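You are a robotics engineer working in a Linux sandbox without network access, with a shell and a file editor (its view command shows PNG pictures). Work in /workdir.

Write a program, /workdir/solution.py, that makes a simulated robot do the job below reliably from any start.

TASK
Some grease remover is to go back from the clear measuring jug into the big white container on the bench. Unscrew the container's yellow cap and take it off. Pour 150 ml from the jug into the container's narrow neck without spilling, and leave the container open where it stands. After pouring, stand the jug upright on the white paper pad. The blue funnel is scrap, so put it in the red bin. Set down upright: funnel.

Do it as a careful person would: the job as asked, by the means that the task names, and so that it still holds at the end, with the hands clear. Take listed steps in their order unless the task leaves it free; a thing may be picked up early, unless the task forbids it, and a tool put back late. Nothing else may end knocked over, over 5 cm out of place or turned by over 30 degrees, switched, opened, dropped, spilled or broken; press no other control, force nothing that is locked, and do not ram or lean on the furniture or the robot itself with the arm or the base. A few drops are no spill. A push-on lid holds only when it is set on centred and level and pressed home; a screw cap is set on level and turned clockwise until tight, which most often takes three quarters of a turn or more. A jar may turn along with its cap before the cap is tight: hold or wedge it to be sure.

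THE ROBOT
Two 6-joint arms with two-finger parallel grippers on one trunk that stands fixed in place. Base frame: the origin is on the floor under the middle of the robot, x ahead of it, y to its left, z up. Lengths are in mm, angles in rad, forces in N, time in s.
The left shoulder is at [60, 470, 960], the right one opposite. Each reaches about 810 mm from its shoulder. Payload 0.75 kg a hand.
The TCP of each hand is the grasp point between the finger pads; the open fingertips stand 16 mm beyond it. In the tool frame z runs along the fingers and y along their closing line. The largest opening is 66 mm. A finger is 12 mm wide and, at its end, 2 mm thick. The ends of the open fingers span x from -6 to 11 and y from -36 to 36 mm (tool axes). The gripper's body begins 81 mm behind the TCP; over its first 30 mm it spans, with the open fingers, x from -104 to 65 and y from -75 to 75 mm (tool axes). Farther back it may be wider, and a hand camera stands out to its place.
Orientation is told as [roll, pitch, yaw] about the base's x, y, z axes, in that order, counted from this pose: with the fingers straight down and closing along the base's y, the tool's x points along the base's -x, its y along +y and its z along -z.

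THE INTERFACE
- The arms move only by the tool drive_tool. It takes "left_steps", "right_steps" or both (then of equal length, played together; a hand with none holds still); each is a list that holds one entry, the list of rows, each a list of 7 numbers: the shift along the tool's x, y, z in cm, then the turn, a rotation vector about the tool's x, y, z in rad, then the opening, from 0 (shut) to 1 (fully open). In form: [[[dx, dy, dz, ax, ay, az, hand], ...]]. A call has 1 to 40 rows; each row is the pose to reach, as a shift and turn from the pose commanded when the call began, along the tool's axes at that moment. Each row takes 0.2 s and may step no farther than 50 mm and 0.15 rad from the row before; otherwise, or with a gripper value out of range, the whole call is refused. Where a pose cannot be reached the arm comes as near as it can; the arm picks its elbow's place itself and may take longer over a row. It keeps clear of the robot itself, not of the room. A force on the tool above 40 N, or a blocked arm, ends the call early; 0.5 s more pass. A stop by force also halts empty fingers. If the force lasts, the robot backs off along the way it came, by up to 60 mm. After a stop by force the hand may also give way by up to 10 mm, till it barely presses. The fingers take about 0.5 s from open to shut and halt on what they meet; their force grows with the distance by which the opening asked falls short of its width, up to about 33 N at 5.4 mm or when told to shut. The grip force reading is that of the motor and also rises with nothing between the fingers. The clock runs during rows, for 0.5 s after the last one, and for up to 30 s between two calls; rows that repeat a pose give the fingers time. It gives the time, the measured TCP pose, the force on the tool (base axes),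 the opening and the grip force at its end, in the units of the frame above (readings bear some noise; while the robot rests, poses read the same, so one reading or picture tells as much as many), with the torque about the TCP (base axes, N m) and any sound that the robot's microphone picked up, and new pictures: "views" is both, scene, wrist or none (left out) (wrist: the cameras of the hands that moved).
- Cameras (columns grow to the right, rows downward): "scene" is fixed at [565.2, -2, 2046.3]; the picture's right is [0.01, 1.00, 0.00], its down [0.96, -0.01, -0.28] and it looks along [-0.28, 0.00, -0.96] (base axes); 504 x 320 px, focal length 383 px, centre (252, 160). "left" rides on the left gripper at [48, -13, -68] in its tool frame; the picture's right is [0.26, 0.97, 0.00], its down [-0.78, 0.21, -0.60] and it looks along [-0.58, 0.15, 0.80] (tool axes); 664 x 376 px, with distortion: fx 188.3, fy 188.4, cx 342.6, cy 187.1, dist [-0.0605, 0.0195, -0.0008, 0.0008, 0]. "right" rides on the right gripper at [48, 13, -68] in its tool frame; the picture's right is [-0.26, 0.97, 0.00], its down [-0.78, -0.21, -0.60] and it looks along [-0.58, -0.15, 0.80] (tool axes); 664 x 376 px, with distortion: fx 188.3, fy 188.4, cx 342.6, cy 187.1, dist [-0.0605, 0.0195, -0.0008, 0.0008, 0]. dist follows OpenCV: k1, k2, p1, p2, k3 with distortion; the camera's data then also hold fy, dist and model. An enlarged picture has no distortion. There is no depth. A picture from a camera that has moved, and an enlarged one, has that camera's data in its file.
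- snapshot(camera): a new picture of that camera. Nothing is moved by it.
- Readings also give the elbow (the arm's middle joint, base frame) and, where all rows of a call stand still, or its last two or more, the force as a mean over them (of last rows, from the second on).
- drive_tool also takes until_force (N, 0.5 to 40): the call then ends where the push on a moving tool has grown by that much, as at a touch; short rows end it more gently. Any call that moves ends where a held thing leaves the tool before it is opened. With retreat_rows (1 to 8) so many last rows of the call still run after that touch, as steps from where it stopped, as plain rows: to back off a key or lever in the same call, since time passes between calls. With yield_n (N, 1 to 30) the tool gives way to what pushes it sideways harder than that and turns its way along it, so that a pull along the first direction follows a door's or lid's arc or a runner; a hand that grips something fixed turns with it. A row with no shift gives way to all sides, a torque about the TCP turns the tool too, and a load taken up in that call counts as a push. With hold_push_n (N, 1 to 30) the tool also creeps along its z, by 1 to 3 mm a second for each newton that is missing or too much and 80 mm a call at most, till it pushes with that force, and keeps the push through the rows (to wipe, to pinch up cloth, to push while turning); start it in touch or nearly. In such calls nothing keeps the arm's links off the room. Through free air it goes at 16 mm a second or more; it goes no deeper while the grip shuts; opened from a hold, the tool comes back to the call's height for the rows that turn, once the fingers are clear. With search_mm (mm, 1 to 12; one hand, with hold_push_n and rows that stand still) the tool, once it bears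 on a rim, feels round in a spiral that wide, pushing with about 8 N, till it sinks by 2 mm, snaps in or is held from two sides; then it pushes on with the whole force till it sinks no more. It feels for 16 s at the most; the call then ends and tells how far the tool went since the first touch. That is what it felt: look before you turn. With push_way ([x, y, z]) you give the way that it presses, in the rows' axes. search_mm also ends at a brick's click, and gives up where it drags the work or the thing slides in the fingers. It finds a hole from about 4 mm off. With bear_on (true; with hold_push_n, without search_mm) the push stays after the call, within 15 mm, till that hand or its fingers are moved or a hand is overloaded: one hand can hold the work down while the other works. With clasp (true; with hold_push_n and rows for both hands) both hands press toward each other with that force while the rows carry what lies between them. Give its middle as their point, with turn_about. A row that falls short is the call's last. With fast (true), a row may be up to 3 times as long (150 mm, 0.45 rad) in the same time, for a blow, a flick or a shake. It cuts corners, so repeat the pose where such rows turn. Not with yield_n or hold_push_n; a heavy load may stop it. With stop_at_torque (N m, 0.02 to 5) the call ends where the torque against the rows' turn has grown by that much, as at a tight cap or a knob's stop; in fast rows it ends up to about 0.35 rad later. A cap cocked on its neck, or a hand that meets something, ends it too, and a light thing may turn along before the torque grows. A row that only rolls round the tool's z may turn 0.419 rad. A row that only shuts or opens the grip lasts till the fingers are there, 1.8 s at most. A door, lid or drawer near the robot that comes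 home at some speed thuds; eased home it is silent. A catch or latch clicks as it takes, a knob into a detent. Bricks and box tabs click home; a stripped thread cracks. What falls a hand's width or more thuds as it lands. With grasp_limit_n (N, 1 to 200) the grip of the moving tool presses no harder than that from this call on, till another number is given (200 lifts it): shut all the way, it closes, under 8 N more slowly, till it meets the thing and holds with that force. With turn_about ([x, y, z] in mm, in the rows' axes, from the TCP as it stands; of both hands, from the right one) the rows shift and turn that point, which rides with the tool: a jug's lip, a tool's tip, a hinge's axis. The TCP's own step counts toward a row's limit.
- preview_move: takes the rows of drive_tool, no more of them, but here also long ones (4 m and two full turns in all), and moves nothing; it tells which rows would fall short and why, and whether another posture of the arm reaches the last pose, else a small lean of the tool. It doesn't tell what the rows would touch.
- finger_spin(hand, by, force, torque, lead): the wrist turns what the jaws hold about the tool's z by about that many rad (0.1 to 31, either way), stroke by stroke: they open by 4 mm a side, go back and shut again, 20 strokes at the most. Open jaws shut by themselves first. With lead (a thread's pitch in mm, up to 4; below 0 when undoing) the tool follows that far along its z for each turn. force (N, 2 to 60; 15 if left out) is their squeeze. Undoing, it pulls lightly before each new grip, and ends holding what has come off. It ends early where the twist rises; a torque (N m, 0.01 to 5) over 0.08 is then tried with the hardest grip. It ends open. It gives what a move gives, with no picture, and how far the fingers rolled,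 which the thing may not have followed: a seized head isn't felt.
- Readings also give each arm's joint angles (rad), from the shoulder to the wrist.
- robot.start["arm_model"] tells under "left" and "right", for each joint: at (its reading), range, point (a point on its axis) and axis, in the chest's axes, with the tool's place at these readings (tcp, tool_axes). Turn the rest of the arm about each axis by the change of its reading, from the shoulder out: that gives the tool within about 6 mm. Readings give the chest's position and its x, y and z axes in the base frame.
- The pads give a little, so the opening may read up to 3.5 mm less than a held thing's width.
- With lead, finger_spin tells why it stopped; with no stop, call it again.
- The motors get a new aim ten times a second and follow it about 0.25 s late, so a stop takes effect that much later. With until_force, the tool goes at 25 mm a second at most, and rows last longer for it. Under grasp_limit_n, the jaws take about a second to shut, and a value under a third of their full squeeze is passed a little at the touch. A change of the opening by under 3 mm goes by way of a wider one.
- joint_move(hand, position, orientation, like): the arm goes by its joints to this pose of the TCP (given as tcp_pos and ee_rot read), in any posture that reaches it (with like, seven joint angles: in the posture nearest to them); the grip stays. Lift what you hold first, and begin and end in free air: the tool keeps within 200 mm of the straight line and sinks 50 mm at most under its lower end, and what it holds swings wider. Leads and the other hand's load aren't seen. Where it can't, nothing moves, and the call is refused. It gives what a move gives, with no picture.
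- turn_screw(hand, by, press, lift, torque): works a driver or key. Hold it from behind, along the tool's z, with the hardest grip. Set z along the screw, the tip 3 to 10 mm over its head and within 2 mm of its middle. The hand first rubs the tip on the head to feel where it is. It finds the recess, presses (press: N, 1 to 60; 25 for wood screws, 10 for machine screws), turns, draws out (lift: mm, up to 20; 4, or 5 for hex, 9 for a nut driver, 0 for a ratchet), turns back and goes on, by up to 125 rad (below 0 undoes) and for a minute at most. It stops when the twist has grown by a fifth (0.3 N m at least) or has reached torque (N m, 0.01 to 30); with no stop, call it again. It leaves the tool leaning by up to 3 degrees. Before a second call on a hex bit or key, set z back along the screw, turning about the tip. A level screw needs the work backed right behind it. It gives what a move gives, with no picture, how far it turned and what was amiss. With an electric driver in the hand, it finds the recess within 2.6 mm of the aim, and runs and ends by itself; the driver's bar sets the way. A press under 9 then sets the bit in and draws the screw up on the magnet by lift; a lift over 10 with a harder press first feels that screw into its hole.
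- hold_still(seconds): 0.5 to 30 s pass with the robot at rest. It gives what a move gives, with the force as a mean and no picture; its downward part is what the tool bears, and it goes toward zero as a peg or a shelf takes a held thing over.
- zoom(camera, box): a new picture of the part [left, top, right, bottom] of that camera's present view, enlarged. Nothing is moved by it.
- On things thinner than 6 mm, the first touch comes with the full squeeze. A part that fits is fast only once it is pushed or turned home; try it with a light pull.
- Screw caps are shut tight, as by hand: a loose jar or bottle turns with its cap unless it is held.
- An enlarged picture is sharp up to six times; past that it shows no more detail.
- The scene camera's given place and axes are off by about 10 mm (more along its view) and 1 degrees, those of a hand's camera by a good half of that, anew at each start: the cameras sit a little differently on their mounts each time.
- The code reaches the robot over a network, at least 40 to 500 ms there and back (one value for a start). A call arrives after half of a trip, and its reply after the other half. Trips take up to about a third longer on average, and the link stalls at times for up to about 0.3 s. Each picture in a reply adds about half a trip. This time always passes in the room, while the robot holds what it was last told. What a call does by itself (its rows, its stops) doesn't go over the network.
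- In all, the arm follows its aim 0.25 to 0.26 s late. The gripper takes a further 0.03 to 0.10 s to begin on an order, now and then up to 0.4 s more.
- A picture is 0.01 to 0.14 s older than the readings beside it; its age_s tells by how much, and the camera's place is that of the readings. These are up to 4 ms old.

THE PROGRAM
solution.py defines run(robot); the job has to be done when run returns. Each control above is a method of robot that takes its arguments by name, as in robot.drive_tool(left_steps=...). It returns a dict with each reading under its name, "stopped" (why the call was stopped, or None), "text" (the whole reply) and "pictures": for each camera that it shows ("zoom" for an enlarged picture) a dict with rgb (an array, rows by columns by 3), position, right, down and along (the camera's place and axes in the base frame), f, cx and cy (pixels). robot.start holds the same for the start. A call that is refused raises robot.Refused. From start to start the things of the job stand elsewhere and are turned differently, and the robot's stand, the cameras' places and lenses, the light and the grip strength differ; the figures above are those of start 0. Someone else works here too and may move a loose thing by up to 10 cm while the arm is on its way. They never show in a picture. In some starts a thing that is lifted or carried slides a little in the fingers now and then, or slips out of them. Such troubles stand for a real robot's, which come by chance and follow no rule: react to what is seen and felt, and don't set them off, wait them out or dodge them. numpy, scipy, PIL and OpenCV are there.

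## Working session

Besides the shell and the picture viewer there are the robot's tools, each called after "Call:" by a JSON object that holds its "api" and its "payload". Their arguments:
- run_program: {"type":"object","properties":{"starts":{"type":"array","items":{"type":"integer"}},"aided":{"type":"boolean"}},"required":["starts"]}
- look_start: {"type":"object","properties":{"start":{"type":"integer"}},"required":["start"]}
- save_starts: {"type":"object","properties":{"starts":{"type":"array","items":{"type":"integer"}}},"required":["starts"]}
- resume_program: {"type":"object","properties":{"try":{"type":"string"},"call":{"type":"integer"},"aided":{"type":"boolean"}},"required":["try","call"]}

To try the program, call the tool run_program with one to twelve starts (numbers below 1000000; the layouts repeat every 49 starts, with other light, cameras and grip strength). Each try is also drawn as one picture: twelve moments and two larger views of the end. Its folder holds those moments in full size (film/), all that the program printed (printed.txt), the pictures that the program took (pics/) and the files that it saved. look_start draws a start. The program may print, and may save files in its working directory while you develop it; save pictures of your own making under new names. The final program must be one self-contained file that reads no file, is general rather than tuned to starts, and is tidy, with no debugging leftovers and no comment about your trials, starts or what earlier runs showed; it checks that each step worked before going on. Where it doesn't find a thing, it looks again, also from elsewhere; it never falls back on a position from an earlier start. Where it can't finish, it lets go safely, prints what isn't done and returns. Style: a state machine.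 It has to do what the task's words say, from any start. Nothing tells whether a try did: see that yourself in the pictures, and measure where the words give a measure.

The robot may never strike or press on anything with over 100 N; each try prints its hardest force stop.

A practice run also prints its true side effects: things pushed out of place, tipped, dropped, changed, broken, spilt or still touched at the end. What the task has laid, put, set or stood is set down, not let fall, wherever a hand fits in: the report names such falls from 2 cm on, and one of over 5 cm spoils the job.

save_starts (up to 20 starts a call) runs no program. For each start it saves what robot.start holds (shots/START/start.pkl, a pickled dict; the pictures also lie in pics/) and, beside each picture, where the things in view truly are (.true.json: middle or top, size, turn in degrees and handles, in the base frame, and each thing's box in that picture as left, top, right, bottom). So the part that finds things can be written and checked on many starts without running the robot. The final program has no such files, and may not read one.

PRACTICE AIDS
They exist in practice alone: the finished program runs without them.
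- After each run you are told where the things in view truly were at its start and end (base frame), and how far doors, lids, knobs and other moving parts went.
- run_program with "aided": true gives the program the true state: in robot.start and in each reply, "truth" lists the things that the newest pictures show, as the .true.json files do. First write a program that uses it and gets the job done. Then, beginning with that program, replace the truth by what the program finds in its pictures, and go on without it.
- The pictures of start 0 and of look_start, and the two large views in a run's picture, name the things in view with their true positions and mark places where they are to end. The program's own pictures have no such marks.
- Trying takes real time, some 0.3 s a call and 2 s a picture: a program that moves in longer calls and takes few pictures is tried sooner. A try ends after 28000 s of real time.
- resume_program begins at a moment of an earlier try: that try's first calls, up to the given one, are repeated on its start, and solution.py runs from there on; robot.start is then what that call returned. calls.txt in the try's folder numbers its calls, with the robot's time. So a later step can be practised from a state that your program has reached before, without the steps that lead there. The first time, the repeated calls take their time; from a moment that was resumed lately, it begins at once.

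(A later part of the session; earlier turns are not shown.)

```bash
cd /workdir; cat src/g_arm.py src/h_eyes.py src/i_pour.py
```

```text
# ---------------------------------------------------------------- driving the arms

PLAY = np.array([0.005, 0.011, 0.008, 0.006, 0.006, 0.006])
BRISK, STEADY, GENTLE = (36, 0.11), (20, 0.06), (10, 0.04)


class Link:
    """The robot's controls; keeps the newest readings and the arms' joint angles in the room."""

    def __init__(self, robot, room):
        self.robot, self.room, self.readings = robot, room, {}
        self.take(robot.start)

    def take(self, reply):
        self.readings.update(reply)
        for side in OTHER:
            self.room.joints[side] = np.delete(np.array(self.readings[side + "_joint angles"], float), 2)
        return reply

    def call(self, control, **arguments):
        try:
            return self.take(getattr(self.robot, control)(**arguments))
        except self.robot.Refused as refusal:
            raise Setback(f"{control} was refused: {refusal}") from refusal

    def tool_pose(self, side):
        R = Rotation.from_euler("xyz", self.readings[side + "_ee_rot"]).as_matrix() @ R_DOWN
        return pose(self.readings[side + "_tcp_pos"], R)


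class Arm:
    """One soft arm. Its aim leads the wanted joint angles by their sag and by the play that friction causes."""

    def __init__(self, link, side):
        self.link, self.room, self.side = link, link.room, side
        self.opening = 1.0
        self.rebase()

    def rebase(self):
        self.command = self.link.tool_pose(self.side)
        self.aim = self.goal = self.q
        self.sag, self.slack = np.zeros(6), np.zeros(6)

    @property
    def q(self):
        return self.room.joints[self.side]

    @property
    def pose(self):
        return fk(self.side, self.q)

    @property
    def width(self):
        return self.link.readings[self.side + "_width"]

    @property
    def load(self):
        return self.room.loads[self.side]

    @load.setter
    def load(self, load):
        self.room.loads[self.side] = load

    def drive(self, aims):
        for first in range(0, len(aims), 30):
            chunk = aims[first:first + 30]
            poses = chain(self.side, chunk)[2]
            rows = [[*D[:3, 3] / 10, *rotvec(D[:3, :3]), self.opening] for D in inverse(self.command) @ poses]
            reply = self.link.call("drive_tool", **{self.side + "_steps": [np.array(rows).tolist()]})
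            self.command, self.aim = poses[-1], chunk[-1]
            if reply["stopped"] or np.abs(self.q - self.aim).max() > 0.5:
                self.rebase()
                raise Setback(f"the {self.side} arm did not get through: {reply['stopped']}")

    def follow(self, path, pace=BRISK, free=True):
        """Follows a joint path. free: the arm now rests in free air, so that what it lags by is its sag."""
        play = PLAY * ([1, 1.5, 1.2, 1, 1, 1] if self.load and self.load.name == "jug" else 1)
        if free:
            self.sag, self.goal = np.clip(self.aim - self.q - play * self.slack, -0.07, 0.07), self.q
        Q = resampled(self.side, np.vstack([self.goal, path]), *pace)
        aims = [self.aim]
        for step, q in zip(np.diff(Q, axis=0), Q[1:]):
            self.slack = np.clip(self.slack + 1.5 * step / play, -1, 1)
            aims.append(np.clip(q + self.sag + play * self.slack, Q_LO + 0.01, Q_HI - 0.01))
        self.goal = Q[-1]
        self.drive(resampled(self.side, np.array(aims), *pace)[1:])

    def path(self, poses):
        Q = trace(self.side, poses, self.goal)
        if Q is None or np.abs(np.diff(np.vstack([self.goal, Q]), axis=0)).max() > 1.3:
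            raise Setback(f"the {self.side} arm can't reach that far")
        return Q

    def move(self, *corners, pace=STEADY, free=True):
        self.follow(self.path(line(self.pose if free else fk(self.side, self.goal), *corners)[1:]), pace, free)

    def settle(self, T):
        """Goes to T. The wrist alone, which sticks least, takes out what is left across the fingers' direction."""
        for k in range(3):
            miss, twist = carry(inverse(self.pose), T[:3, 3]), np.linalg.norm(rotvec(T[:3, :3].T @ self.pose[:3, :3]))
            if abs(miss[2]) < 3.5 and np.linalg.norm(miss) < 8 and (k or twist < 0.04):
                break
            self.move(T)
        for _ in range(2):
            across = np.cross(self.pose[:3, 2], T[:3, 3] - self.pose[:3, 3])
            if np.linalg.norm(across) > 2.5:
                self.move(swung(self.pose, backed(self.pose, HAND)[:3, 3], across / HAND), pace=GENTLE)

    def travel(self, goal, opening=None, margin=30):
        """Goes round everything to the joint angles; an empty hand takes the opening on the way."""
        path = self.room.route(self.side, goal, self.width / 66 if opening is None else max(opening, self.width / 66), margin)
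        self.opening = self.opening if opening is None else opening
        self.follow(path, STEADY if self.load else BRISK)

    def grip(self, opening):
        self.opening = opening
        self.drive(np.array([self.aim] * 3))

    def lower(self, T):
        """Goes down toward T and on, till the arm falls behind and pushes because its load rests on something; then eases off."""
        def lag_and_push(height, free):
            self.move(shifted(T, UP * height), pace=GENTLE, free=free)
            return np.array([self.pose[2, 3] - T[2, 3] - height, self.link.readings[self.side + "_ft_force"][2]])

        lag_and_push(40, True)
        idle = lag_and_push(30, True)
        for height in range(26, -36, -4):
            lag, push = lag_and_push(height, False) - idle
            if lag > 8 or (lag > 1.5 and push > 5):
                lag_and_push(height + lag - 3, False)
                return
        raise Setback("nothing bears the load")


# ---------------------------------------------------------------- looking

HIDDEN_BY = {"pad": ("jug",), "bin": ("container", "funnel"), "bin's front": ("funnel",)}
HAND_PARTS = [box((-37, 67), (-76, 76), (-70, -105)), box((-115, 40), (-38, 38), (-100, -200))]


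class Eyes:
    """The three cameras. Those on the hands are set right by the fingers, the overhead one by a hand's finding."""

    def __init__(self, link):
        self.link, self.room = link, link.room
        self.lenses = dict(link.readings["pictures"])
        self.gains = {camera: grey_gains(picture["rgb"]) for camera, picture in self.lenses.items()}
        self.overview = self.lenses["scene"]
        self.offset, self.findings = np.zeros(3), 0
        self.mounts = {side: self.mount(side) for side in OTHER}

    def mount(self, side):
        T, C = self.link.tool_pose(side), camera_pose(self.lenses[side])
        view = View(self.lenses[side], C, self.gains[side])
        score, x = best_fit(view, finger_model(T), np.zeros(6), [6, 6, 6, 0.01, 0.01, 0.01], 16)
        return inverse(T @ moved(np.eye(4), x * (score > 0.6), LENS["left"])) @ C

    def view(self, camera, picture):
        if camera == "scene":
            return View(picture, shifted(camera_pose(self.lenses[camera]), self.offset), self.gains[camera])
        return View(picture, fk(camera, self.room.joints[camera]) @ self.mounts[camera], self.gains[camera])

    def snapshot(self, camera):
        return self.view(camera, self.link.call("snapshot", camera=camera)["pictures"][camera])

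    def look_over(self):
        self.overview = self.link.call("snapshot", camera="scene")["pictures"]["scene"]

    def zoom(self, camera, point, radius):
        wide = self.view(camera, self.lenses[camera])
        uv = wide.project(point + radius * np.vstack([wide.R.T[:2], -wide.R.T[:2]]))
        low = np.clip(uv.min(0), 0, wide.size - 24)
        frame = [round(edge) for edge in (*low, *np.clip(uv.max(0), low + 24, wide.size))]
        return self.view(camera, self.link.call("zoom", camera=camera, box=frame)["pictures"]["zoom"])

    def covers(self, camera, view, name):
        """The outlines of what may hide the thing: fingers, hands and forearms, and what stands on it or beside it."""
        solids = []
        for side in OTHER if camera == "scene" else [camera]:
            elbow, wrist, T = (a[0] for a in chain(side, self.room.joints[side]))
            width = self.link.readings[side + "_width"]
            roots = [box((-22, 25), (sign * width / 2, sign * (width / 2 + 26)), (-50,)) for sign in (1, -1)]
            solids += [carry(T, np.vstack(finger)) for finger in zip(fingers(width), roots)]
            if camera == "scene":
                solids += [carry(T, part) for part in HAND_PARTS] + [np.vstack([ball(wrist, 42), ball(elbow, 42)])]
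        solids += [carry(T, SHAPES[thing].points) for thing, T in self.room.poses().items() if thing in HIDDEN_BY.get(name, ())]
        return [uv[hull(uv)[:, 0]] for uv in map(view.project, solids)]

    def examine(self, camera, name, guess, yaws=None):
        """Enlarges the place of the guess and fits the thing there; again, if it lies off the middle."""
        look = LOOKS[name]
        for _ in range(2):
            view = self.zoom(camera, carry(guess, UP * look.height), look.frame)
            score, T = locate(view, name, guess, look.yaws if yaws is None else yaws, self.covers(camera, view, name))
            if apart(T, guess) < 25 or score < 0.7 * look.good:
                break
            guess = T
        return score, T

    def find(self, camera, name, known=None):
        """The thing's pose, sought first where it was and then all over the picture; None if it doesn't show."""
        def guesses():
            yield from [] if known is None else [known]
            yield from spots(self.view(camera, self.overview) if camera == "scene" else self.snapshot(camera), name, 4)

        found = (LOOKS[name].good, None)
        for guess in guesses():
            found = max(found, self.examine(camera, name, guess), key=lambda a: a[0])
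            if found[0] > LOOKS[name].good + 0.12:
                break
        return found[1]

    def align(self, name, T):
        """Shifts the overhead camera, and all that it has found, toward where the hands find things."""
        score, seen = self.examine("scene", name, T, yaws=(0,))
        if score > LOOKS[name].good and apart(seen, T) < 55:
            self.findings += 1
            by = (T[:3, 3] - seen[:3, 3]) / (self.findings + 0.2)
            self.offset = self.offset + by
            self.room.things = {thing: shifted(at, by) for thing, at in self.room.things.items()}

    def refine(self, side, name, guess, pivot, radius, reach=14.0, sway=0.05):
        """The score and the pose of a thing as the hand's camera sees it, about reach from the guess at most."""
        view = self.zoom(side, carry(guess, pivot), radius)
        spread = [reach] * 3 + [sway, sway, sway * (name != "cap"), 12 * (name == "jug")]
        score, x = best_fit(view, shape_model(name, guess, pivot), np.zeros(7), spread, round(2 * reach),
                            (40, 24, 16, 10, 6, 4, 3, 2), self.covers(side, view, name))
        return score, moved(guess, x, pivot)

    def gauge(self, guess, ml, reach=12.0):
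        """The score, the pose and the content of the standing jug, as the right camera sees it from the side."""
        view = self.zoom("right", carry(guess, [22, 0, 70]), 90 + 2 * reach)
        spread = [reach] * 3 + [0.05, 0.05, 0.05, 40]
        score, x = best_fit(view, jug_model(guess, view.p), [0] * 6 + [ml], spread, round(2 * reach),
                            (40, 24, 16, 10, 10, 6, 6, 4, 3, 2), self.covers("right", view, "jug"))
        return score, moved(guess, x, JUG_MIDDLE), x[6]

    def bare(self, points):
        """For points of the bench: was all round them plain, and as bright as most of it, in the last overview?"""
        view = self.view("scene", self.overview)
        uv = view.project(points[:, None] + np.vstack([ring(r, 0, 16) for r in (8, 20, 32, 44)]))
        colours = np.log(sample(cv2.blur(view.image, (2, 2)), uv) + 25)
        level = np.median(colours, axis=(1, 2))
        return (np.ptp(colours, axis=1).max(1) < 0.25) & view.inside(uv).all(1) & (level > np.percentile(level, 75) - 0.35)


# ---------------------------------------------------------------- pouring

class Pour:
    """A pour that the left camera steers. Poses are given in the frame in which the neck stands upright at mouth."""

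    def __init__(self, eyes, arm, azimuth, ml):
        self.eyes, self.arm, self.azimuth, self.ml = eyes, arm, azimuth, ml
        self.mouth = carry(eyes.room.things["container"], UP * MOUTH_HEIGHT)
        self.onset = pour_tilts(ml)[0]
        self.grip, self.frame = arm.load.grip, None
        self.see_neck()

    @property
    def jug(self):
        return self.arm.pose @ inverse(self.grip)

    @property
    def clock(self):
        return self.eyes.link.readings["clock"]

    def see_neck(self):
        """Finds the neck, which also shows what is upright; later calls make sure that it is still there."""
        first = self.frame is None
        N = pose(self.mouth) if first else self.frame @ pose(self.mouth)
        view = self.eyes.zoom("left", N[:3, 3], 60 if first else 45)
        if first:
            x = best_fit(view, neck_model(N), np.zeros(6), [15, 15, 15, 0.05, 0.05, 0], 80)[1]
            N = moved(N, x, np.zeros(3))
            view = self.eyes.zoom("left", N[:3, 3], 45)
        score, x = best_fit(view, neck_model(N), np.zeros(6), [3, 3, 3, 0.02 * first, 0.02 * first, 0], 8, (10, 6, 4, 3, 2))
        if score < 0.4:
            raise Setback("the neck is not where it was")
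        self.frame = moved(N, x, np.zeros(3)) @ pose(-self.mouth)

    def see_jug(self, reach=4.0):
        """Measures how the jug lies in the hand; gives what it holds."""
        guess = self.frame @ self.jug
        view = self.eyes.zoom("left", carry(guess, [-25, 0, 65]), 75)
        model = jug_model(guess, view.p, self.frame[:3, 2])
        for reach in (reach, 14.0):
            score, x = best_fit(view, model, [0] * 6 + [self.ml], [reach] * 3 + [reach / 180] * 3 + [30], round(reach ** 2 / 6),
                                (24, 16, 10, 10, 6, 6, 4, 3, 2)[reach < 5:])
            if score > 0.42:
                self.grip = inverse(inverse(self.frame) @ moved(guess, x, JUG_MIDDLE)) @ self.arm.pose
                return x[6]
        raise Setback("the jug does not show in the hand")

    def aim(self, tilt):
        return pour_step(self.mouth, self.azimuth, tilt, self.onset)

    def miss(self):
        """From the lip to where it should be at this tilt."""
        return carry(self.aim(tilt_of(self.jug)), JUG_LIP) - carry(self.jug, JUG_LIP)

    def tilt_to(self, tilt):
        """Tilts with the whole arm."""
        now = tilt_of(self.jug)
        steps = np.linspace(now, tilt, math.ceil(abs(tilt - now) / 0.12) + 1)[1:] if tilt != now else [tilt]
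        self.arm.move(*(self.aim(step) @ self.grip for step in steps), pace=GENTLE)

    def nod_to(self, tilt):
        """Tilts about the lip with the wrist alone, which moves finely; with the whole arm if that won't do."""
        J, T = self.jug, self.arm.pose
        wrist = backed(T, HAND)[:3, 3]
        lever = carry(J, JUG_LIP) - wrist
        rates = np.vstack([np.cross(np.eye(3), lever).T, 500 * unit(np.cross(UP, J[:3, 2]))])
        vector = np.linalg.lstsq(rates, [*self.miss(), 500 * (tilt - tilt_of(J))], rcond=None)[0]
        if abs(self.miss() @ unit(lever)) > 4 or abs(swung(J, wrist, vector)[2, 1]) > 0.08:
            self.tilt_to(tilt)
        else:
            self.arm.move(swung(T, wrist, vector), pace=GENTLE)

    def measure(self):
        """What the jug holds, seen at a slight tilt where the reading is steady."""
        self.ml = self.see_jug(14.0)
        for _ in range(2):
            self.tilt_to(JUG_SHOW_TILT)
            self.ml = self.see_jug(6.0)
        self.ml = (self.ml + self.see_jug()) / 2
        return self.ml

    def approach(self):
        """Brings the lip over the neck, at a tilt just short of the flow."""
        ready = brim_tilt(self.ml + 45)
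        for tilt in np.linspace(JUG_SHOW_TILT, ready, 5)[1:]:
            self.tilt_to(tilt)
            self.see_jug(6.0)
        self.see_neck()
        for _ in range(6):
            self.see_jug()
            if np.linalg.norm(self.miss()) < 3.5:
                return
            self.nod_to(ready)
        raise Setback("the lip does not come to rest over the neck")

    def run_down_to(self, wanted):
        """Keeps a thin stream going till the jug holds what is wanted. The head is what lies above the lip."""
        boost, history = 0.0, [(self.clock, self.ml)]
        for _ in range(150):
            tilt = tilt_of(self.jug)
            head = np.interp(self.ml - wanted, [5, 40], [52, 62]) + boost
            astray = np.linalg.norm(self.miss()[:2]) > 8
            self.nod_to(tilt - 0.04 if astray else np.clip(brim_tilt(self.ml - head), tilt - 0.03, tilt + 0.02))
            seen = self.see_jug()
            fastest = np.interp(self.ml - brim_volume(tilt_of(self.jug)), [0, 40, 60, 80], [0.5, 3, 10, 20])
            self.ml = float(np.clip(seen, self.ml - fastest * (self.clock - history[-1][0]), self.ml + 4))
            history.append((self.clock, self.ml))
            flow = -np.polyfit(*np.array(history[-4:]).T, 1)[0]
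            if self.ml - 0.8 * max(flow, 0) <= wanted:
                return
            if len(history) > 6 and not astray:
                boost = np.clip(boost + np.clip(3.5 - flow, -3, 0.8 * max(0, 2.5 - flow)), -25, 30)
        raise Setback("the liquid does not run as it should")

    def withdraw(self):
        """Stops the stream, lets the last drop fall and takes the jug back from the neck."""
        self.nod_to(tilt_of(self.jug) - 0.07)
        self.arm.grip(0.0)
        self.tilt_to(JUG_SHOW_TILT)
```

```bash
cd /workdir; cat src/j_job.py
```

```text
# ---------------------------------------------------------------- the state machine

TASKS = {"open": "the cap is not off the container", "pour": f"{AMOUNT:.0f} ml are not poured",
         "stand": "the jug is not on the pad", "scrap": "the funnel is not upright in the bin"}
WIDTHS = {"container": (17, 29), "cap": (41, 51), "jug": (5, 14), "bow": (16, 25), "funnel": (4, 16)}
OVERVIEWS = [("right", (330, -330, 1250), (450, -250, BENCH)), ("left", (330, 330, 1250), (450, 200, BENCH))]
UNSCREWED, THREAD_RISE = 5.1, 0.6
SHORTFALL = 8.0
ATTEMPTS = 5


class Job:
    """Each state is a method that does one step, checks it and names the next state."""

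    def __init__(self, robot):
        self.room = Room()
        self.link = Link(robot, self.room)
        self.arms = {side: Arm(self.link, side) for side in OTHER}
        self.eyes = Eyes(self.link)
        self.done, self.failures, self.task = set(), dict.fromkeys(TASKS, 0), "open"
        self.holder = self.turner = None
        self.origins = {}
        self.ml, self.poured, self.full = 350.0, 0.0, None

    # ------------------------------------------------------------ shared steps

    def need(self, *names):
        for name in names:
            if name not in self.room.poses():
                raise Setback(f"the {name} was not found")

    def park(self, side):
        """Opens an empty hand, draws it back from whatever it is at and parks the arm."""
        arm = self.arms[side]
        if arm.load or np.abs(arm.q - PARK).max() < 0.1:
            return
        if arm.opening == 0:
            arm.grip(min(1.0, (arm.width + 24) / 66))
        if self.room.gaps(side, arm.q[None], arm.opening).min() < 12:
            ways = (trace(side, line(arm.pose, shifted(backed(arm.pose, back), UP * up)), arm.q)
                    for back, up in ((65, 0), (55, 25), (35, 45), (0, 50)))
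            ways = [Q for Q in ways if Q is not None and np.abs(np.diff(Q, axis=0)).max() < 1]
            if ways:
                arm.follow(max(ways, key=lambda Q: np.minimum(self.room.gaps(side, Q, arm.opening).min(1), 10).mean()), STEADY)
        arm.travel(PARK)

    def seek(self, name, *shapes):
        """Looks for a thing from above, then with the hands' cameras. Gives the shape in which it shows."""
        known = self.room.things.get(name)
        for camera, eye, target in [("scene", None, None)] + OVERVIEWS:
            if camera != "scene":
                if self.arms[camera].load:
                    continue
                self.arms[camera].travel(ik(camera, gaze(camera, np.array(eye, float), np.array(target), 0))[0])
            found = next(((shape, T) for shape in shapes for T in [self.eyes.find(camera, shape, known)] if T is not None), None)
            if camera != "scene":
                self.park(camera)
            if found:
                self.room.things[name] = found[1]
                return found[0]
        self.room.things.pop(name, None)
        return None

    def close_in(self, plan, name, opening, look, vantage=None):
        """Goes to a grasp once two looks agree; look(guess, reach) gives the score and the pose of the thing."""
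        arm, T = self.arms[plan.side], self.room.things[name]
        arm.travel(plan.path[0], opening, 30 if self.eyes.findings else 50)
        for k, reach in enumerate((18.0, 6.0, 6.0, 6.0)):
            before, (score, T) = T, look(T, reach)
            if score < 0.35:
                break
            grasp = T @ plan.grip
            if k and apart(before @ plan.grip, grasp) < 12:
                arm.settle(backed(grasp, 45))
                arm.settle(grasp)
                return T
            if vantage:
                arm.move(vantage(grasp))
            else:
                arm.move(backed(grasp, 75))
                arm.settle(backed(grasp, 45))
        raise Setback(f"the {name} is not where it was")

    def clasp(self, arm, part):
        arm.grip(0.0)
        self.check_grip(arm, part)

    def check_grip(self, arm, part):
        if not WIDTHS[part][0] < arm.width < WIDTHS[part][1]:
            raise Setback(f"the {arm.side} hand does not have the {part}")

    def pick_up(self, arm, name, grip, tilt, lifted):
        self.origins[name] = arm.pose
        del self.room.things[name]
        arm.load = Load(name, grip, tilt)
        arm.move(lifted, pace=GENTLE, free=False)
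        self.check_grip(arm, name)

    def let_go(self, arm, opening):
        name, at = arm.load.name, self.room.poses()[arm.load.name]
        self.room.things[name], arm.load = pose([*at[:2, 3], BENCH], rotz(yaw_of(at))), None
        arm.grip(opening)

    def see_jug_over_pad(self):
        """Corrects where the jug is thought to be in the hand, by one look from above at the jug and the pad."""
        arm, pad, J = self.arms["right"], self.room.things["pad"], self.room.poses()["jug"]
        score, T = self.eyes.examine("scene", "pad", pad, yaws=(0,))
        if score < LOOKS["pad"].good or apart(T, pad) > 12:
            raise Setback("the pad is not where it was")
        score, T = self.eyes.examine("scene", "jug", J, yaws=(0,))
        if score > 0.9 * LOOKS["jug"].good and apart(T, J) < 45:
            arm.load = arm.load._replace(grip=inverse(pose(T[:3, 3], J[:3, :3])) @ arm.pose)

    def see_funnel_over_bin(self, seen_bin, reach):
        """Corrects where the funnel is thought to be in the hand, by the right camera's view of it and the bin."""
        arm, F = self.arms["left"], self.room.poses()["funnel"]
        self.check_grip(arm, "funnel")
        score, B = self.eyes.refine("right", "bin's front", seen_bin, UP * 70, 190, 3.0, 0.005)
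        if score < 0.4 or apart(B, seen_bin) > 12:
            raise Setback("the bin is not where it was")
        frame = seen_bin @ inverse(self.room.things["bin"])
        score, T = self.eyes.refine("right", "funnel's cone", frame @ F, UP * 10, 90, reach, 0.025)
        if score < 0.4:
            raise Setback("the funnel does not show in the hand")
        arm.load = arm.load._replace(grip=inverse(pose(carry(inverse(frame), T[:3, 3]), F[:3, :3])) @ arm.pose)

    # ------------------------------------------------------------ states

    def survey(self):
        """Parks the empty hands, finds all things anew and sees what is done."""
        for side in OTHER:
            self.park(side)
        self.eyes.look_over()
        held = {load.name for load in self.room.loads.values() if load}
        shapes = ("container", "open container")[::-1 if self.turner else 1]
        self.done = {"open"} if self.seek("container", *shapes) == "open container" and "cap" not in held else set()
        for name in ("jug", "pad", "funnel", "bin") + ("cap",) * ("open" in self.done):
            if name not in held:
                self.seek(name, name)
        if self.poured > AMOUNT - SHORTFALL:
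            self.done.add("pour")
        for task, name, under, half_sizes in (("stand", "jug", "pad", (35, 18)), ("scrap", "funnel", "bin", (30, 75))):
            if {name, under} <= set(self.room.things):
                at = carry(inverse(self.room.things[under]), self.room.things[name][:3, 3])
                self.done |= {task} if np.all(np.abs(at[:2]) < half_sizes) else set()
        return "choose"

    def choose(self):
        """The next state, by what the hands hold and by what is still to do."""
        open_tasks = [task for task in TASKS if task not in self.done and self.failures[task] < ATTEMPTS]
        if "open" not in self.done:
            open_tasks = [task for task in open_tasks if task not in ("pour", "stand")]
        held = next((load.name for load in self.room.loads.values() if load), None)
        self.task = next(iter(open_tasks), None)
        if held:
            return {("cap", "open"): "lay_cap", ("jug", "pour"): "pour", ("jug", "stand"): "stand_jug",
                    ("funnel", "scrap"): "bin_funnel"}.get((held, self.task), "put_back")
        return {"open": "hold_container", "pour": "take_jug", "stand": "take_jug", "scrap": "take_funnel", None: "end"}[self.task]

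    def hold_container(self):
        self.need("container")
        plan = plan_opening(self.room)
        self.holder, self.turner = self.arms[plan.side], self.arms[OTHER[plan.side]]
        C = self.close_in(plan, "container", BAR_OPENING,
                          lambda T, reach: self.eyes.refine(plan.side, "container's end", T, np.array([50.0, 0, 215]), 100, reach))
        self.clasp(self.holder, "container")
        self.eyes.align("cap", pose([*carry(C, UP * CAP_SEAT)[:2], BENCH + CAP_SEAT]))
        return "unscrew_cap"

    def unscrew_cap(self):
        """Turns the cap stroke by stroke. The arm's readings are off by another amount at each end of a stroke: the drift."""
        arm = self.turner
        plan = best(strokes(self.room, arm.side), "turn the cap")
        R = (self.room.things["container"] @ plan.grip)[:3, :3]
        cap = carry(self.room.things["container"], UP * CAP_SEAT)
        arm.travel(plan.path[0], 1.0)

        def look(reach):
            score, T = self.eyes.refine(arm.side, "cap", pose(cap), UP * 11, 45 + reach, reach)
            if score < 0.5:
                raise Setback("the cap is not where it was")
            return carry(T, UP * 11) - UP * 11

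        cap = look(14.0)
        arm.settle(backed(pose(cap + UP * CAP_GRIP, R), 40))
        self.eyes.align("cap", pose([*cap[:2], BENCH + CAP_SEAT]))
        drift = np.zeros(3)
        for turned in np.arange(plan.extra, 3 * UNSCREWED, plan.extra):
            cap = look(6.0)
            grasp = pose(cap + UP * CAP_GRIP, R)
            arm.settle(grasp)
            self.clasp(arm, "cap")
            self.check_grip(self.holder, "container")
            arc = stroke_poses(grasp, cap, plan.extra)
            arc = [shifted(T, t * (drift + UP * THREAD_RISE * plan.extra)) for T, t in zip(arc, np.linspace(0, 1, len(arc)))]
            arm.follow(arm.path(arc), (20, 0.08), free=False)
            self.check_grip(arm, "cap")
            if turned >= UNSCREWED and self.lift_cap(arm, arc[-1]):
                arm.load = Load("cap", shifted(grasp, -cap), 1.2)
                return "release_container"
            arm.grip(1.0)
            at_end = look(6.0) if turned == plan.extra else None
            arm.follow(arm.path(arc[::-1]), free=False)
            if at_end is not None:
                drift = at_end - look(6.0)
        raise Setback("the cap does not come off")

    def lift_cap(self, arm, T):
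        """Pulls lightly; a cap that is free comes along."""
        before = arm.pose[2, 3]
        arm.move(shifted(T, UP * 22), pace=GENTLE, free=False)
        if arm.pose[2, 3] - before < 11:
            arm.move(T, pace=GENTLE, free=False)
            return False
        arm.move(shifted(backed(T, 15), UP * 38), pace=GENTLE)
        self.check_grip(arm, "cap")
        return True

    def release_container(self):
        self.park(self.holder.side)
        return "lay_cap"

    def lay_cap(self):
        arm = self.turner
        plan = best(cap_places(self.room, arm.side, self.eyes.bare), "lay the cap down")
        arm.travel(plan.path[0])
        self.check_grip(arm, "cap")
        arm.lower(fk(arm.side, plan.path[-1]))
        self.let_go(arm, 1.0)
        return "survey"

    def take_jug(self):
        self.need("container", "jug", "pad")
        grasps = ranked(handle_grasps(self.room))
        plans = ranked(jug_jobs(self.room, self.ml)) if self.task == "pour" else grasps
        if not plans or (grasps[0].cost > 6 and ranked(jug_turns(self.room))):
            return "swivel_jug"
        arm, readings = self.arms["right"], []

        def look(T, reach):
            score, T, ml = self.eyes.gauge(T, self.ml, reach)
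            readings.append((score, ml))
            self.ml = max(readings)[1]
            return score, T

        J = self.close_in(plans[0], "jug", HANDLE_OPENING, look, peek)
        self.clasp(arm, "jug")
        grip = sagged(plans[0].grip)
        self.pick_up(arm, "jug", grip, JUG_CARRY_TILT, shifted(J @ grip, UP * 60))
        return "choose"

    def swivel_jug(self):
        """Turns the standing jug by its handle till the handle is easy to take."""
        plan, arm = best(jug_turns(self.room), "take the jug"), self.arms["right"]
        J = self.close_in(plan, "jug", BOW_OPENING,
                          lambda T, reach: self.eyes.refine("right", "jug", T, np.array([35.0, 0, 125]), 90, reach))
        self.clasp(arm, "bow")
        arm.follow(arm.path(stroke_poses(fk("right", arm.goal), carry(J, UP * 131), plan.extra)), STEADY, free=False)
        self.room.things["jug"] = self.room.things["jug"] @ pose([0, 0, 0], rotz(plan.extra))
        self.failures[self.task] += 0.5
        return "survey"

    def pour(self):
        self.need("container")
        arm = self.arms["right"]
        plan = best(pours(self.room, arm.load, arm.q, self.ml), "pour")
        azimuth, lookout = plan.extra
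        self.arms["left"].travel(lookout)
        pour = Pour(self.eyes, arm, azimuth, self.ml)
        arm.travel(plan.path[0])
        self.check_grip(arm, "jug")
        pour.see_neck()
        self.ml = pour.measure()
        self.full = self.full or self.ml
        for _ in range(3):
            if self.full - self.ml > AMOUNT - SHORTFALL:
                break
            try:
                pour.approach()
                pour.run_down_to(self.full - AMOUNT - 4)
            finally:
                self.ml = pour.ml
                pour.withdraw()
            self.ml = pour.measure()
        self.poured = self.full - self.ml
        arm.load = arm.load._replace(grip=pose(arm.load.grip[:3, 3], pour.grip[:3, :3]))
        if self.poured < AMOUNT - SHORTFALL:
            raise Setback("too little has been poured")
        self.done.add("pour")
        self.park("left")
        return "choose"

    def stand_jug(self):
        self.need("pad")
        arm = self.arms["right"]
        plan = best(jug_places(self.room, arm.load, arm.q), "stand the jug on the pad")
        arm.travel(plan.path[0])
        self.check_grip(arm, "jug")
        arm.settle(shifted(plan.extra @ arm.load.grip, UP * 50))
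        self.see_jug_over_pad()
        arm.lower(plan.extra @ arm.load.grip)
        self.let_go(arm, HANDLE_OPENING)
        arm.move(backed(arm.pose, 60))
        self.failures["stand"] += 1
        return "survey"

    def take_funnel(self):
        self.need("funnel", "bin")
        plan, arm = best(funnel_jobs(self.room), "take the funnel"), self.arms["left"]
        F = self.close_in(plan, "funnel", SPOUT_OPENING, lambda T, reach: self.eyes.refine("left", "funnel", T, UP * 45, 90, reach))
        self.clasp(arm, "funnel")
        self.pick_up(arm, "funnel", plan.grip, 0.8, shifted(F @ plan.grip, UP * 40))
        return "choose"

    def bin_funnel(self):
        self.need("bin")
        arm = self.arms["left"]
        plan = best(funnel_places(self.room, arm.load, arm.q), "put the funnel in the bin")
        self.arms["right"].travel(best(bin_lookouts(self.room), "see into the bin").path[0], 1.0)
        score, seen_bin = self.eyes.refine("right", "bin's front", self.room.things["bin"], UP * 70, 190, 22.0)
        if score < 0.5:
            raise Setback("the bin is not where it was")
        arm.travel(plan.path[0])
        self.see_funnel_over_bin(seen_bin, 18.0)
        for F in plan.extra[:3]:
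            for _ in range(4):
                arm.settle(F @ arm.load.grip)
                self.see_funnel_over_bin(seen_bin, 5.0)
                if abs((self.room.poses()["funnel"][:3, 3] - F[:3, 3]) @ self.room.things["bin"][:3, 0]) < 4:
                    break
            else:
                raise Setback("the funnel does not come to rest over the bin")
        arm.move(*(F @ arm.load.grip for F in plan.extra[3:5]), pace=GENTLE)
        arm.lower(plan.extra[-1] @ arm.load.grip)
        self.let_go(arm, 0.4)
        arm.move(shifted(backed(arm.pose, 30), UP * 20))
        self.failures["scrap"] += 1
        return "survey"

    def put_back(self):
        """Sets a load down where it was taken from."""
        arm = next(arm for arm in self.arms.values() if arm.load)
        T = self.origins[arm.load.name]
        arm.travel(trace(arm.side, [shifted(T, UP * 60)], arm.q)[0])
        arm.lower(T)
        self.let_go(arm, min(1.0, (arm.width + 24) / 66))
        return "survey"

    def recover(self, trouble):
        """Counts a setback and forgets a load that has left the hand."""
        print(f"Setback: {trouble}")
        if self.task:
            self.failures[self.task] += 1
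        for arm in self.arms.values():
            if arm.load and arm.width < WIDTHS[arm.load.name][0]:
                self.let_go(arm, 0.5)
        return "survey"

    def report(self):
        for task, complaint in TASKS.items():
            if task not in self.done:
                print(f"Not done: {complaint}")
        print(f"Poured {self.poured:.0f} ml")


def run(robot):
    job = Job(robot)
    state = "survey"
    for _ in range(150):
        try:
            state = getattr(job, state)()
        except Setback as trouble:
            state = job.recover(trouble)
        if state == "end":
            break
    job.report()
```

```bash
cd /workdir; cat dev/harness.py dev/build.sh dev/lg.sh dev/sh.sh dev/lib.py dev/tplan.py dev/ed.py; nproc
```

```text
# ================================================================ development harness
import pickle as _pk, os as _os, glob as _gl, time as _tm, sys as _sys, traceback as _tb
np.set_printoptions(suppress=True, linewidth=200, precision=2)
_LOG = open("log.txt", "w", buffering=1); _J = [None]; _N = [0]; _CALLS = [0]; _LAST = [None]
def _log(*a):
    t = _J[0].link.readings["clock"] if _J[0] else 0
    print("%6.1f #%d" % (t, _CALLS[0]), *a, file=_LOG)
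def _d(T): return "(%.0f %.0f %.0f y%.0f t%.1f)" % (*T[:3, 3], math.degrees(yaw_of(T)), math.degrees(tilt_of(T)))
def _wrap(cls, name, after):
    f = getattr(cls, name)
    def g(self, *a, **k):
        r = f(self, *a, **k); after(self, r, *a, **k); return r
    setattr(cls, name, g)
def _truth(*names):
    ts = _J[0].link.readings.get("truth") or []
    return " ".join("%s=%s y%s t%s" % (t["name"].split()[-1], t.get("centre", t.get("top")), t.get("yaw"), t.get("tilt")) for t in ts if t["name"].split()[-1] in names)
_TN = {"funnel's cone": "funnel", "bin's front": "bin", "open container": "container", "container's end": "container", "cap": "lid"}
_take = Link.take
def _tk(self, reply):
    if reply is not self.robot.start: _CALLS[0] += 1
    if reply.get("stopped"): _log("STOP", reply["stopped"])
    for k in reply:
        if "sound" in k and reply[k]: _log("SOUND", reply[k])
    return _take(self, reply)
Link.take = _tk
_view = Eyes.view
def _vw(self, camera, picture):
    v = _view(self, camera, picture)
    if picture is not self.lenses[camera]:
        v.raw = dict(picture=picture, T=pose(v.p, v.R), gains=self.gains[camera], camera=camera, truth=self.link.readings.get("truth"),
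                     joints=dict(self.room.joints), widths={s: self.link.readings[s + "_width"] for s in OTHER})
        _LAST[0] = v
    return v
Eyes.view = _vw
_fit = fit; _BEST = {}
def fit(view, model, x0, spread, reaches, start=None, covers=()):
    r = _fit(view, model, x0, spread, reaches, start, covers)
    if reaches[-1] == 2 and r[0] >= getattr(view, "top", (-1,))[0]: view.top = (r[0], model, r[1], covers)
    return r
def _keep(tag, **more):
    v = _LAST[0]
    if v is None or not hasattr(v, "top"): return ""
    score, (points, curves, _), x, covers = v.top; im = v.raw["picture"]["rgb"][:, :, ::-1].copy(); uv = v.project(points(x))
    for o in covers: cv2.polylines(im, [np.clip(o, -3000, 3000).astype(np.int32)], True, (0, 128, 255), 1)
    for (n, k, sg, *cov), col in zip(curves(uv, 2), [(0,255,0),(0,255,255),(255,0,255),(255,255,0),(0,0,255),(255,128,0),(255,255,255),(0,128,255)] * 2):
        if not len(sg): continue
        seg, t, _ = probes(uv, sg, 6); c = uv[seg[:, 0]] * (1 - t) + uv[seg[:, 1]] * t
        for o in cov: c = c[~within(c, o)]
        for p in c:
            if np.abs(p).max() < 3000: cv2.circle(im, tuple(((p - .5) * 16).astype(int)), 14, col, -1, cv2.LINE_AA, 4)
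    if v.R[2, 1] > 0.2 and v.raw["camera"] != "scene": im = cv2.rotate(im, cv2.ROTATE_180)
    name = "v%03d_%s" % (_CALLS[0], tag.replace(" ", "").replace("'", "")); cv2.imwrite(name + ".jpg", im, [1, 88])
    raw = dict(v.raw, covers=covers, **more); raw["picture"] = dict(raw["picture"], rgb=cv2.imencode(".png", raw["picture"]["rgb"])[1])
    _pk.dump(raw, open(name + ".pk", "wb")); return name
_wrap(Eyes, "examine", lambda s, r, cam, name, guess, yaws=None: _log("examine", cam, name, _d(guess), "->", "%.2f" % r[0], _d(r[1]), _keep(name, guess=guess), _truth(_TN.get(name, name))))
_wrap(Eyes, "refine", lambda s, r, side, name, guess, pivot, *a: _log("refine", side, name, "%.2f" % r[0], "d", carry(r[1], pivot) - carry(guess, pivot), _d(r[1]), _keep("r" + name, guess=guess), _truth(_TN.get(name, name))))
_wrap(Eyes, "gauge", lambda s, r, guess, *a: _log("gauge %.2f ml %.1f" % (r[0], r[2]), "d", carry(r[1], JUG_MIDDLE) - carry(guess, JUG_MIDDLE), _d(r[1]), _keep("gauge", guess=guess), _truth("jug")))
_wrap(Eyes, "align", lambda s, r, *a: _log("align", s.offset))
def _al(s, tag):
    G = fk(s.side, s.goal); _log(tag, s.side, s.pose[:3, 3].round(0), "err", (s.pose[:3, 3] - G[:3, 3]).round(1), "%.1fdeg" % math.degrees(np.linalg.norm(rotvec(s.pose[:3, :3] @ G[:3, :3].T))),
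        "w %.1f" % s.width, "F", s.link.readings[s.side + "_ft_force"], "bend %.2f" % (s.q[2] - CRANK))
_wrap(Arm, "follow", lambda s, r, *a, **k: _al(s, "  mv"))
_wrap(Arm, "grip", lambda s, r, *a, **k: _al(s, "  grip"))
def _neck(f):
    def g(s):
        try: f(s)
        finally: _log("neck %.2f" % _LAST[0].top[0], s.frame is not None and (carry(s.frame, s.mouth) - s.mouth, np.degrees(s.frame[:2, 2])), _keep("neck", mouth=s.mouth, frame=s.frame), _truth("container"))
    return g
Pour.see_neck = _neck(Pour.see_neck)
def _jug(f):
    def g(s, *a):
        r = -1; guess = s.frame @ s.jug
        try: r = f(s, *a); return r
        finally: _log("JUG %.2f ml %.1f (%.1f) tilt %.2f head %.0f roll %.1f lip" % (_LAST[0].top[0], r, s.ml, math.degrees(tilt_of(s.jug)), s.ml - brim_volume(tilt_of(s.jug)), math.degrees(s.jug[2, 1])),
                      ((carry(s.jug, JUG_LIP) - s.mouth) @ rotz(s.azimuth)).round(1), _keep("jug", guess=guess, frame=s.frame, ml=s.ml), _truth("jug"))
    return g
Pour.see_jug = _jug(Pour.see_jug)
_choose = Job.choose
def _ch(s):
    s.done |= set(SKIP); return _choose(s)
Job.choose = _ch
_best = best
def best(plans, what):
    p = _best(plans, what); _log("plan", what, p.side, "%.1f" % p.cost); return p

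def run(robot):
    key = "%.1f_%s" % (robot.start["clock"], robot.start["right_tcp_pos"])
    state, job = "survey", None
    if robot.start["clock"] > 0:
        for f in sorted(_gl.glob("/workdir/runs/*/state_*.pkl"), reverse=True):
            with open(f, "rb") as h:
                t, p = _pk.load(h).split("_")
                if abs(float(t) - robot.start["clock"]) < 0.35 and np.abs(np.array(eval(p)) - robot.start["right_tcp_pos"]).max() < 3:
                    state, _CALLS[0], job = _load(h, robot); _J[0] = job; job.link.take(robot.start); _log("RESUMED", f); break
        assert job, "no saved state for " + key
    job = _J[0] = job or Job(robot); t0 = _tm.time(); setbacks = 0
    for _ in range(150):
        _log("STATE", state, "cpu %.0f real %.0f" % (_tm.process_time(), _tm.time() - t0))
        _save(job, state)
        if state == "end" or state in STOP_AT: break
        try:
            state = getattr(job, state)()
        except Setback as trouble:
            _log("SETBACK", trouble); print("#%d %s:" % (_CALLS[0], state), end=" "); setbacks += 1
            if setbacks > MAX_SETBACKS: print(trouble); break
            state = job.recover(trouble)
    job.report(); print("ml", job.full, job.ml, "real %.0f" % (_tm.time() - t0))
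class _P(_pk.Pickler):
    def persistent_id(self, o):
        if o is _J[0].link.robot: return "robot"
        if isinstance(o, type) and o.__name__ in globals() and globals()[o.__name__] is o and o.__module__ == Job.__module__: return o.__name__
def _save(job, state):
    r = job.link.readings
    with open("state_%03d_%s.pkl" % (_CALLS[0], state), "wb") as h:
        _pk.dump("%.1f_%s" % (r["clock"], r["right_tcp_pos"]), h); r.pop("pictures", None); _P(h, 2).dump((state, _CALLS[0], job))
def _load(h, robot):
    class U(_pk.Unpickler):
        def persistent_load(self, i): return robot if i == "robot" else globals()[i]
    return U(h).load()
#!/bin/bash
# build.sh final | build.sh dev [stop states] [max setbacks]
cd /workdir; cat src/*.py > solution.py
if [ "$1" != final ]; then cat dev/harness.py >> solution.py; echo "STOP_AT = '$2'.split(); MAX_SETBACKS = ${3:-99}; SKIP = '$4'.split()" >> solution.py; fi
python3 -m py_compile solution.py && wc -l solution.py; rm -rf __pycache__
#!/bin/bash
# lg.sh RUN from_call [to_call] [grep -v pattern]
r=$(ls -d /workdir/runs/$1* | head -1)
awk -v a=${2:-0} -v b=${3:-9999} '{n=substr($2,2)+0; if(n>=a&&n<=b) print}' $r/log.txt | grep -v -E "${4:-^$}" | sed -E 's/ +/ /g; s/\[ /[/g; s/v[0-9]{3}_[a-z]+ //; s/\.0\b//g' | cut -c1-170
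#!/bin/bash
# sh.sh RUN cols scale patterns...
r=$(ls -d /workdir/runs/$1* | head -1); c=$2; s=$3; shift 3; fs=""
for p in "$@"; do fs="$fs $(ls $r/$p)"; done
python3 /workdir/dev/sheet.py $c $s $fs
import glob,sys,os,json,pickle,time
for _f in sorted(glob.glob('/workdir/src/*.py')): exec(compile(open(_f).read(),_f,'exec'))
sys.path.insert(0,'/workdir/dev')
from sheet import sheet
np.set_printoptions(suppress=True,linewidth=200)
L=json.load(open('/workdir/dev/layouts.json'))
def P(f): return pickle.load(open(f if f.startswith('/') else '/workdir/runs/'+f,'rb'))
def true_room(s):
    r=Room()
    for n,(x,y,a) in L[str(s)].items():
        a=math.radians(a); r.things[n]=pose(np.array([x,y,800.])-heading(a)*{'jug':14,'funnel':10}.get(n,0),rotz(a))
    return r
D=lambda a: int(round(math.degrees(a)))
def azdip(T): return D(math.atan2(T[1,2],T[0,2])),D(-math.asin(T[2,2]))
def PK(pat):
    f=sorted(glob.glob('/workdir/runs/'+pat))[0]; d=pickle.load(open(f,'rb')); d['picture']['rgb']=cv2.imdecode(d['picture']['rgb'],1); d['file']=f
    return View(d['picture'],d['T'],d['gains']),d
def overlay(v,d,model,x,covers=()):
    points,curves,_=model; im=d['picture']['rgb'][:,:,::-1].copy(); uv=v.project(points(x))
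    for (n,k,sg,*cov),col in zip(curves(uv,2),[(0,255,0),(0,255,255),(255,0,255),(255,255,0),(0,0,255),(255,128,0),(255,255,255),(0,128,255)]*2):
        if not len(sg): continue
        seg,t,_=probes(uv,sg,6); c=uv[seg[:,0]]*(1-t)+uv[seg[:,1]]*t
        for o in list(cov)+list(covers): c=c[~within(c,o)]
        for p in c:
            if np.abs(p).max()<3000: cv2.circle(im,tuple(((p-.5)*16).astype(int)),14,col,-1,cv2.LINE_AA,4)
    return cv2.rotate(im,cv2.ROTATE_180) if v.R[2,1]>.2 and d['camera']!='scene' else im
def state(pat):
    f=sorted(glob.glob('/workdir/runs/'+pat))[0]
    class U(pickle.Unpickler):
        def persistent_load(s,i): return None if i=='robot' else globals()[i]
    h=open(f,'rb'); pickle.load(h); return U(h).load()[2]
def picture(pat):
    f=sorted(glob.glob('/workdir/runs/'+pat+'.json'))[-1]; d=json.load(open(f)); d['rgb']=cv2.imread(f[:-4]+'png')[:,:,::-1].copy(); return d
def _dd(T): return "(%.0f %.0f %.0f y%.0f t%.1f)" % (*T[:3, 3], math.degrees(yaw_of(T)), math.degrees(tilt_of(T)))
exec(open('/workdir/dev/lib.py').read())
what=sys.argv[1]
for s in eval(sys.argv[2]):
    r=true_room(s); t0=time.time(); out=''
    try:
      if what=='open':
        p=plan_opening(r); t=p.extra; C=r.things['container']
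        out='%s yaw %d cost %.1f hold %s bend %.2f | turn %s stroke %.2f cost %.1f bend %.2f'%(p.side,D(yaw_of(C)),p.cost,azdip(p.grip),p.path[:,2].min()-CRANK,azdip(C@t.grip),t.extra,t.cost,t.path[:,2].min()-CRANK)
        n=len(r.route(p.side,p.path[0])); r.joints[p.side]=p.path[-1]; m=len(r.route(t.side,t.path[0])); r.joints[p.side]=PARK; r.joints[t.side]=t.path[-1]
        r.loads[t.side]=Load('cap',shifted(t.grip,-UP*264)); c=best(cap_places(r,t.side,lambda p:np.ones(len(p),bool)),'lay'); out+=' | cap %s %.1f routes %d %d %d'%(c.extra[:2].round(),c.cost,n,m,len(r.route(t.side,c.path[0])))
      if what=='jug':
        ps=ranked(jug_jobs(r,320)); out='yaw %4d direct %s '%(D(yaw_of(r.things['jug'])),'%.1f'%ps[0].cost if ps else '-'); g=min((p.cost for p in handle_grasps(r)),default=math.inf); out+='(grasp %.1f) '%g
        if g>6 or not ps:
            t=best(jug_turns(r),'turn'); out+='turn %d cost %.1f dip %d '%(D(t.extra),t.cost,azdip(t.grip)[1]); r.route('right',t.path[0]); r.things['jug']=r.things['jug']@pose([0,0,0],rotz(t.extra)); ps=ranked(jug_jobs(r,320))
        p=best(ps,'jug'); o=p.extra; out+='| cost %.1f dip %d psi %d pour %.1f bend %.2f q4 %.2f'%(p.cost,azdip(p.grip)[1],D(o.extra[0]),o.cost,o.path[:,2].min()-CRANK,np.abs(o.path[:,4]).min())
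        n=len(r.route('right',p.path[0])); J=r.things.pop('jug'); ld=r.loads['right']=Load('jug',sagged(p.grip),JUG_CARRY_TILT); r.joints['right']=trace('right',[shifted(J@ld.grip,UP*60)],p.path[-1])[0]
        k=len(r.route('left',o.extra[1])); r.joints['left']=o.extra[1]; m=len(r.route('right',o.path[0])); r.joints['right']=o.path[0]; pl=best(jug_places(r,ld,o.path[0]),'place'); out+=' place %d %.1f'%(D(pl.extra),pl.cost); out+=' routes %s'%[n,k,m,len(r.route('right',pl.path[0]))]
      if what=='fun':
        p=best(funnel_jobs(r),'funnel'); o=p.extra; B=r.things['bin']; out='roll %d z %d '%(p.grip[2,0]>0,p.grip[2,3]); out+='cost %.1f grip %s place %.1f %s y %.0f top %s bend %.2f'%(p.cost,azdip(p.grip),o.cost,azdip(B@o.extra[-1]),o.extra[-1][1,3],azdip(B@o.extra[0]),o.path[:,2].min()-CRANK)
        n=len(r.route('left',p.path[0])); F=r.things.pop('funnel'); ld=r.loads['left']=Load('funnel',p.grip,0.8); r.joints['left']=trace('left',[shifted(F@ld.grip,UP*40)],p.path[-1])[0]
        out+=' gap %.0f'%r.gaps('left',o.path,.3,ld,load_skip=('bench',)).min(); out+=' routes %s'%[n,len(r.route('left',o.path[0]))]
    except Setback as e: out+=' FAIL %s'%e
    print('%2d'%s,out,'%.1fs'%(time.time()-t0),flush=True)
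import glob
def sub(old,new,n=1):
    hits=[f for f in sorted(glob.glob('/workdir/src/*.py'))+['/workdir/dev/harness.py'] if old in open(f).read()]
    assert len(hits)==1 and (n==0 or open(hits[0]).read().count(old)==n), (hits,old)
    s=open(hits[0]).read(); open(hits[0],'w').write(s.replace(old,new))
def between(start,end,new):
    hits=[f for f in sorted(glob.glob('/workdir/src/*.py')) if start in open(f).read()]
    assert len(hits)==1,(hits,start)
    s=open(hits[0]).read(); i=s.index(start); j=s.index(end,i+len(start)) if end else len(s); open(hits[0],'w').write(s[:i]+new+s[j:])
2
```

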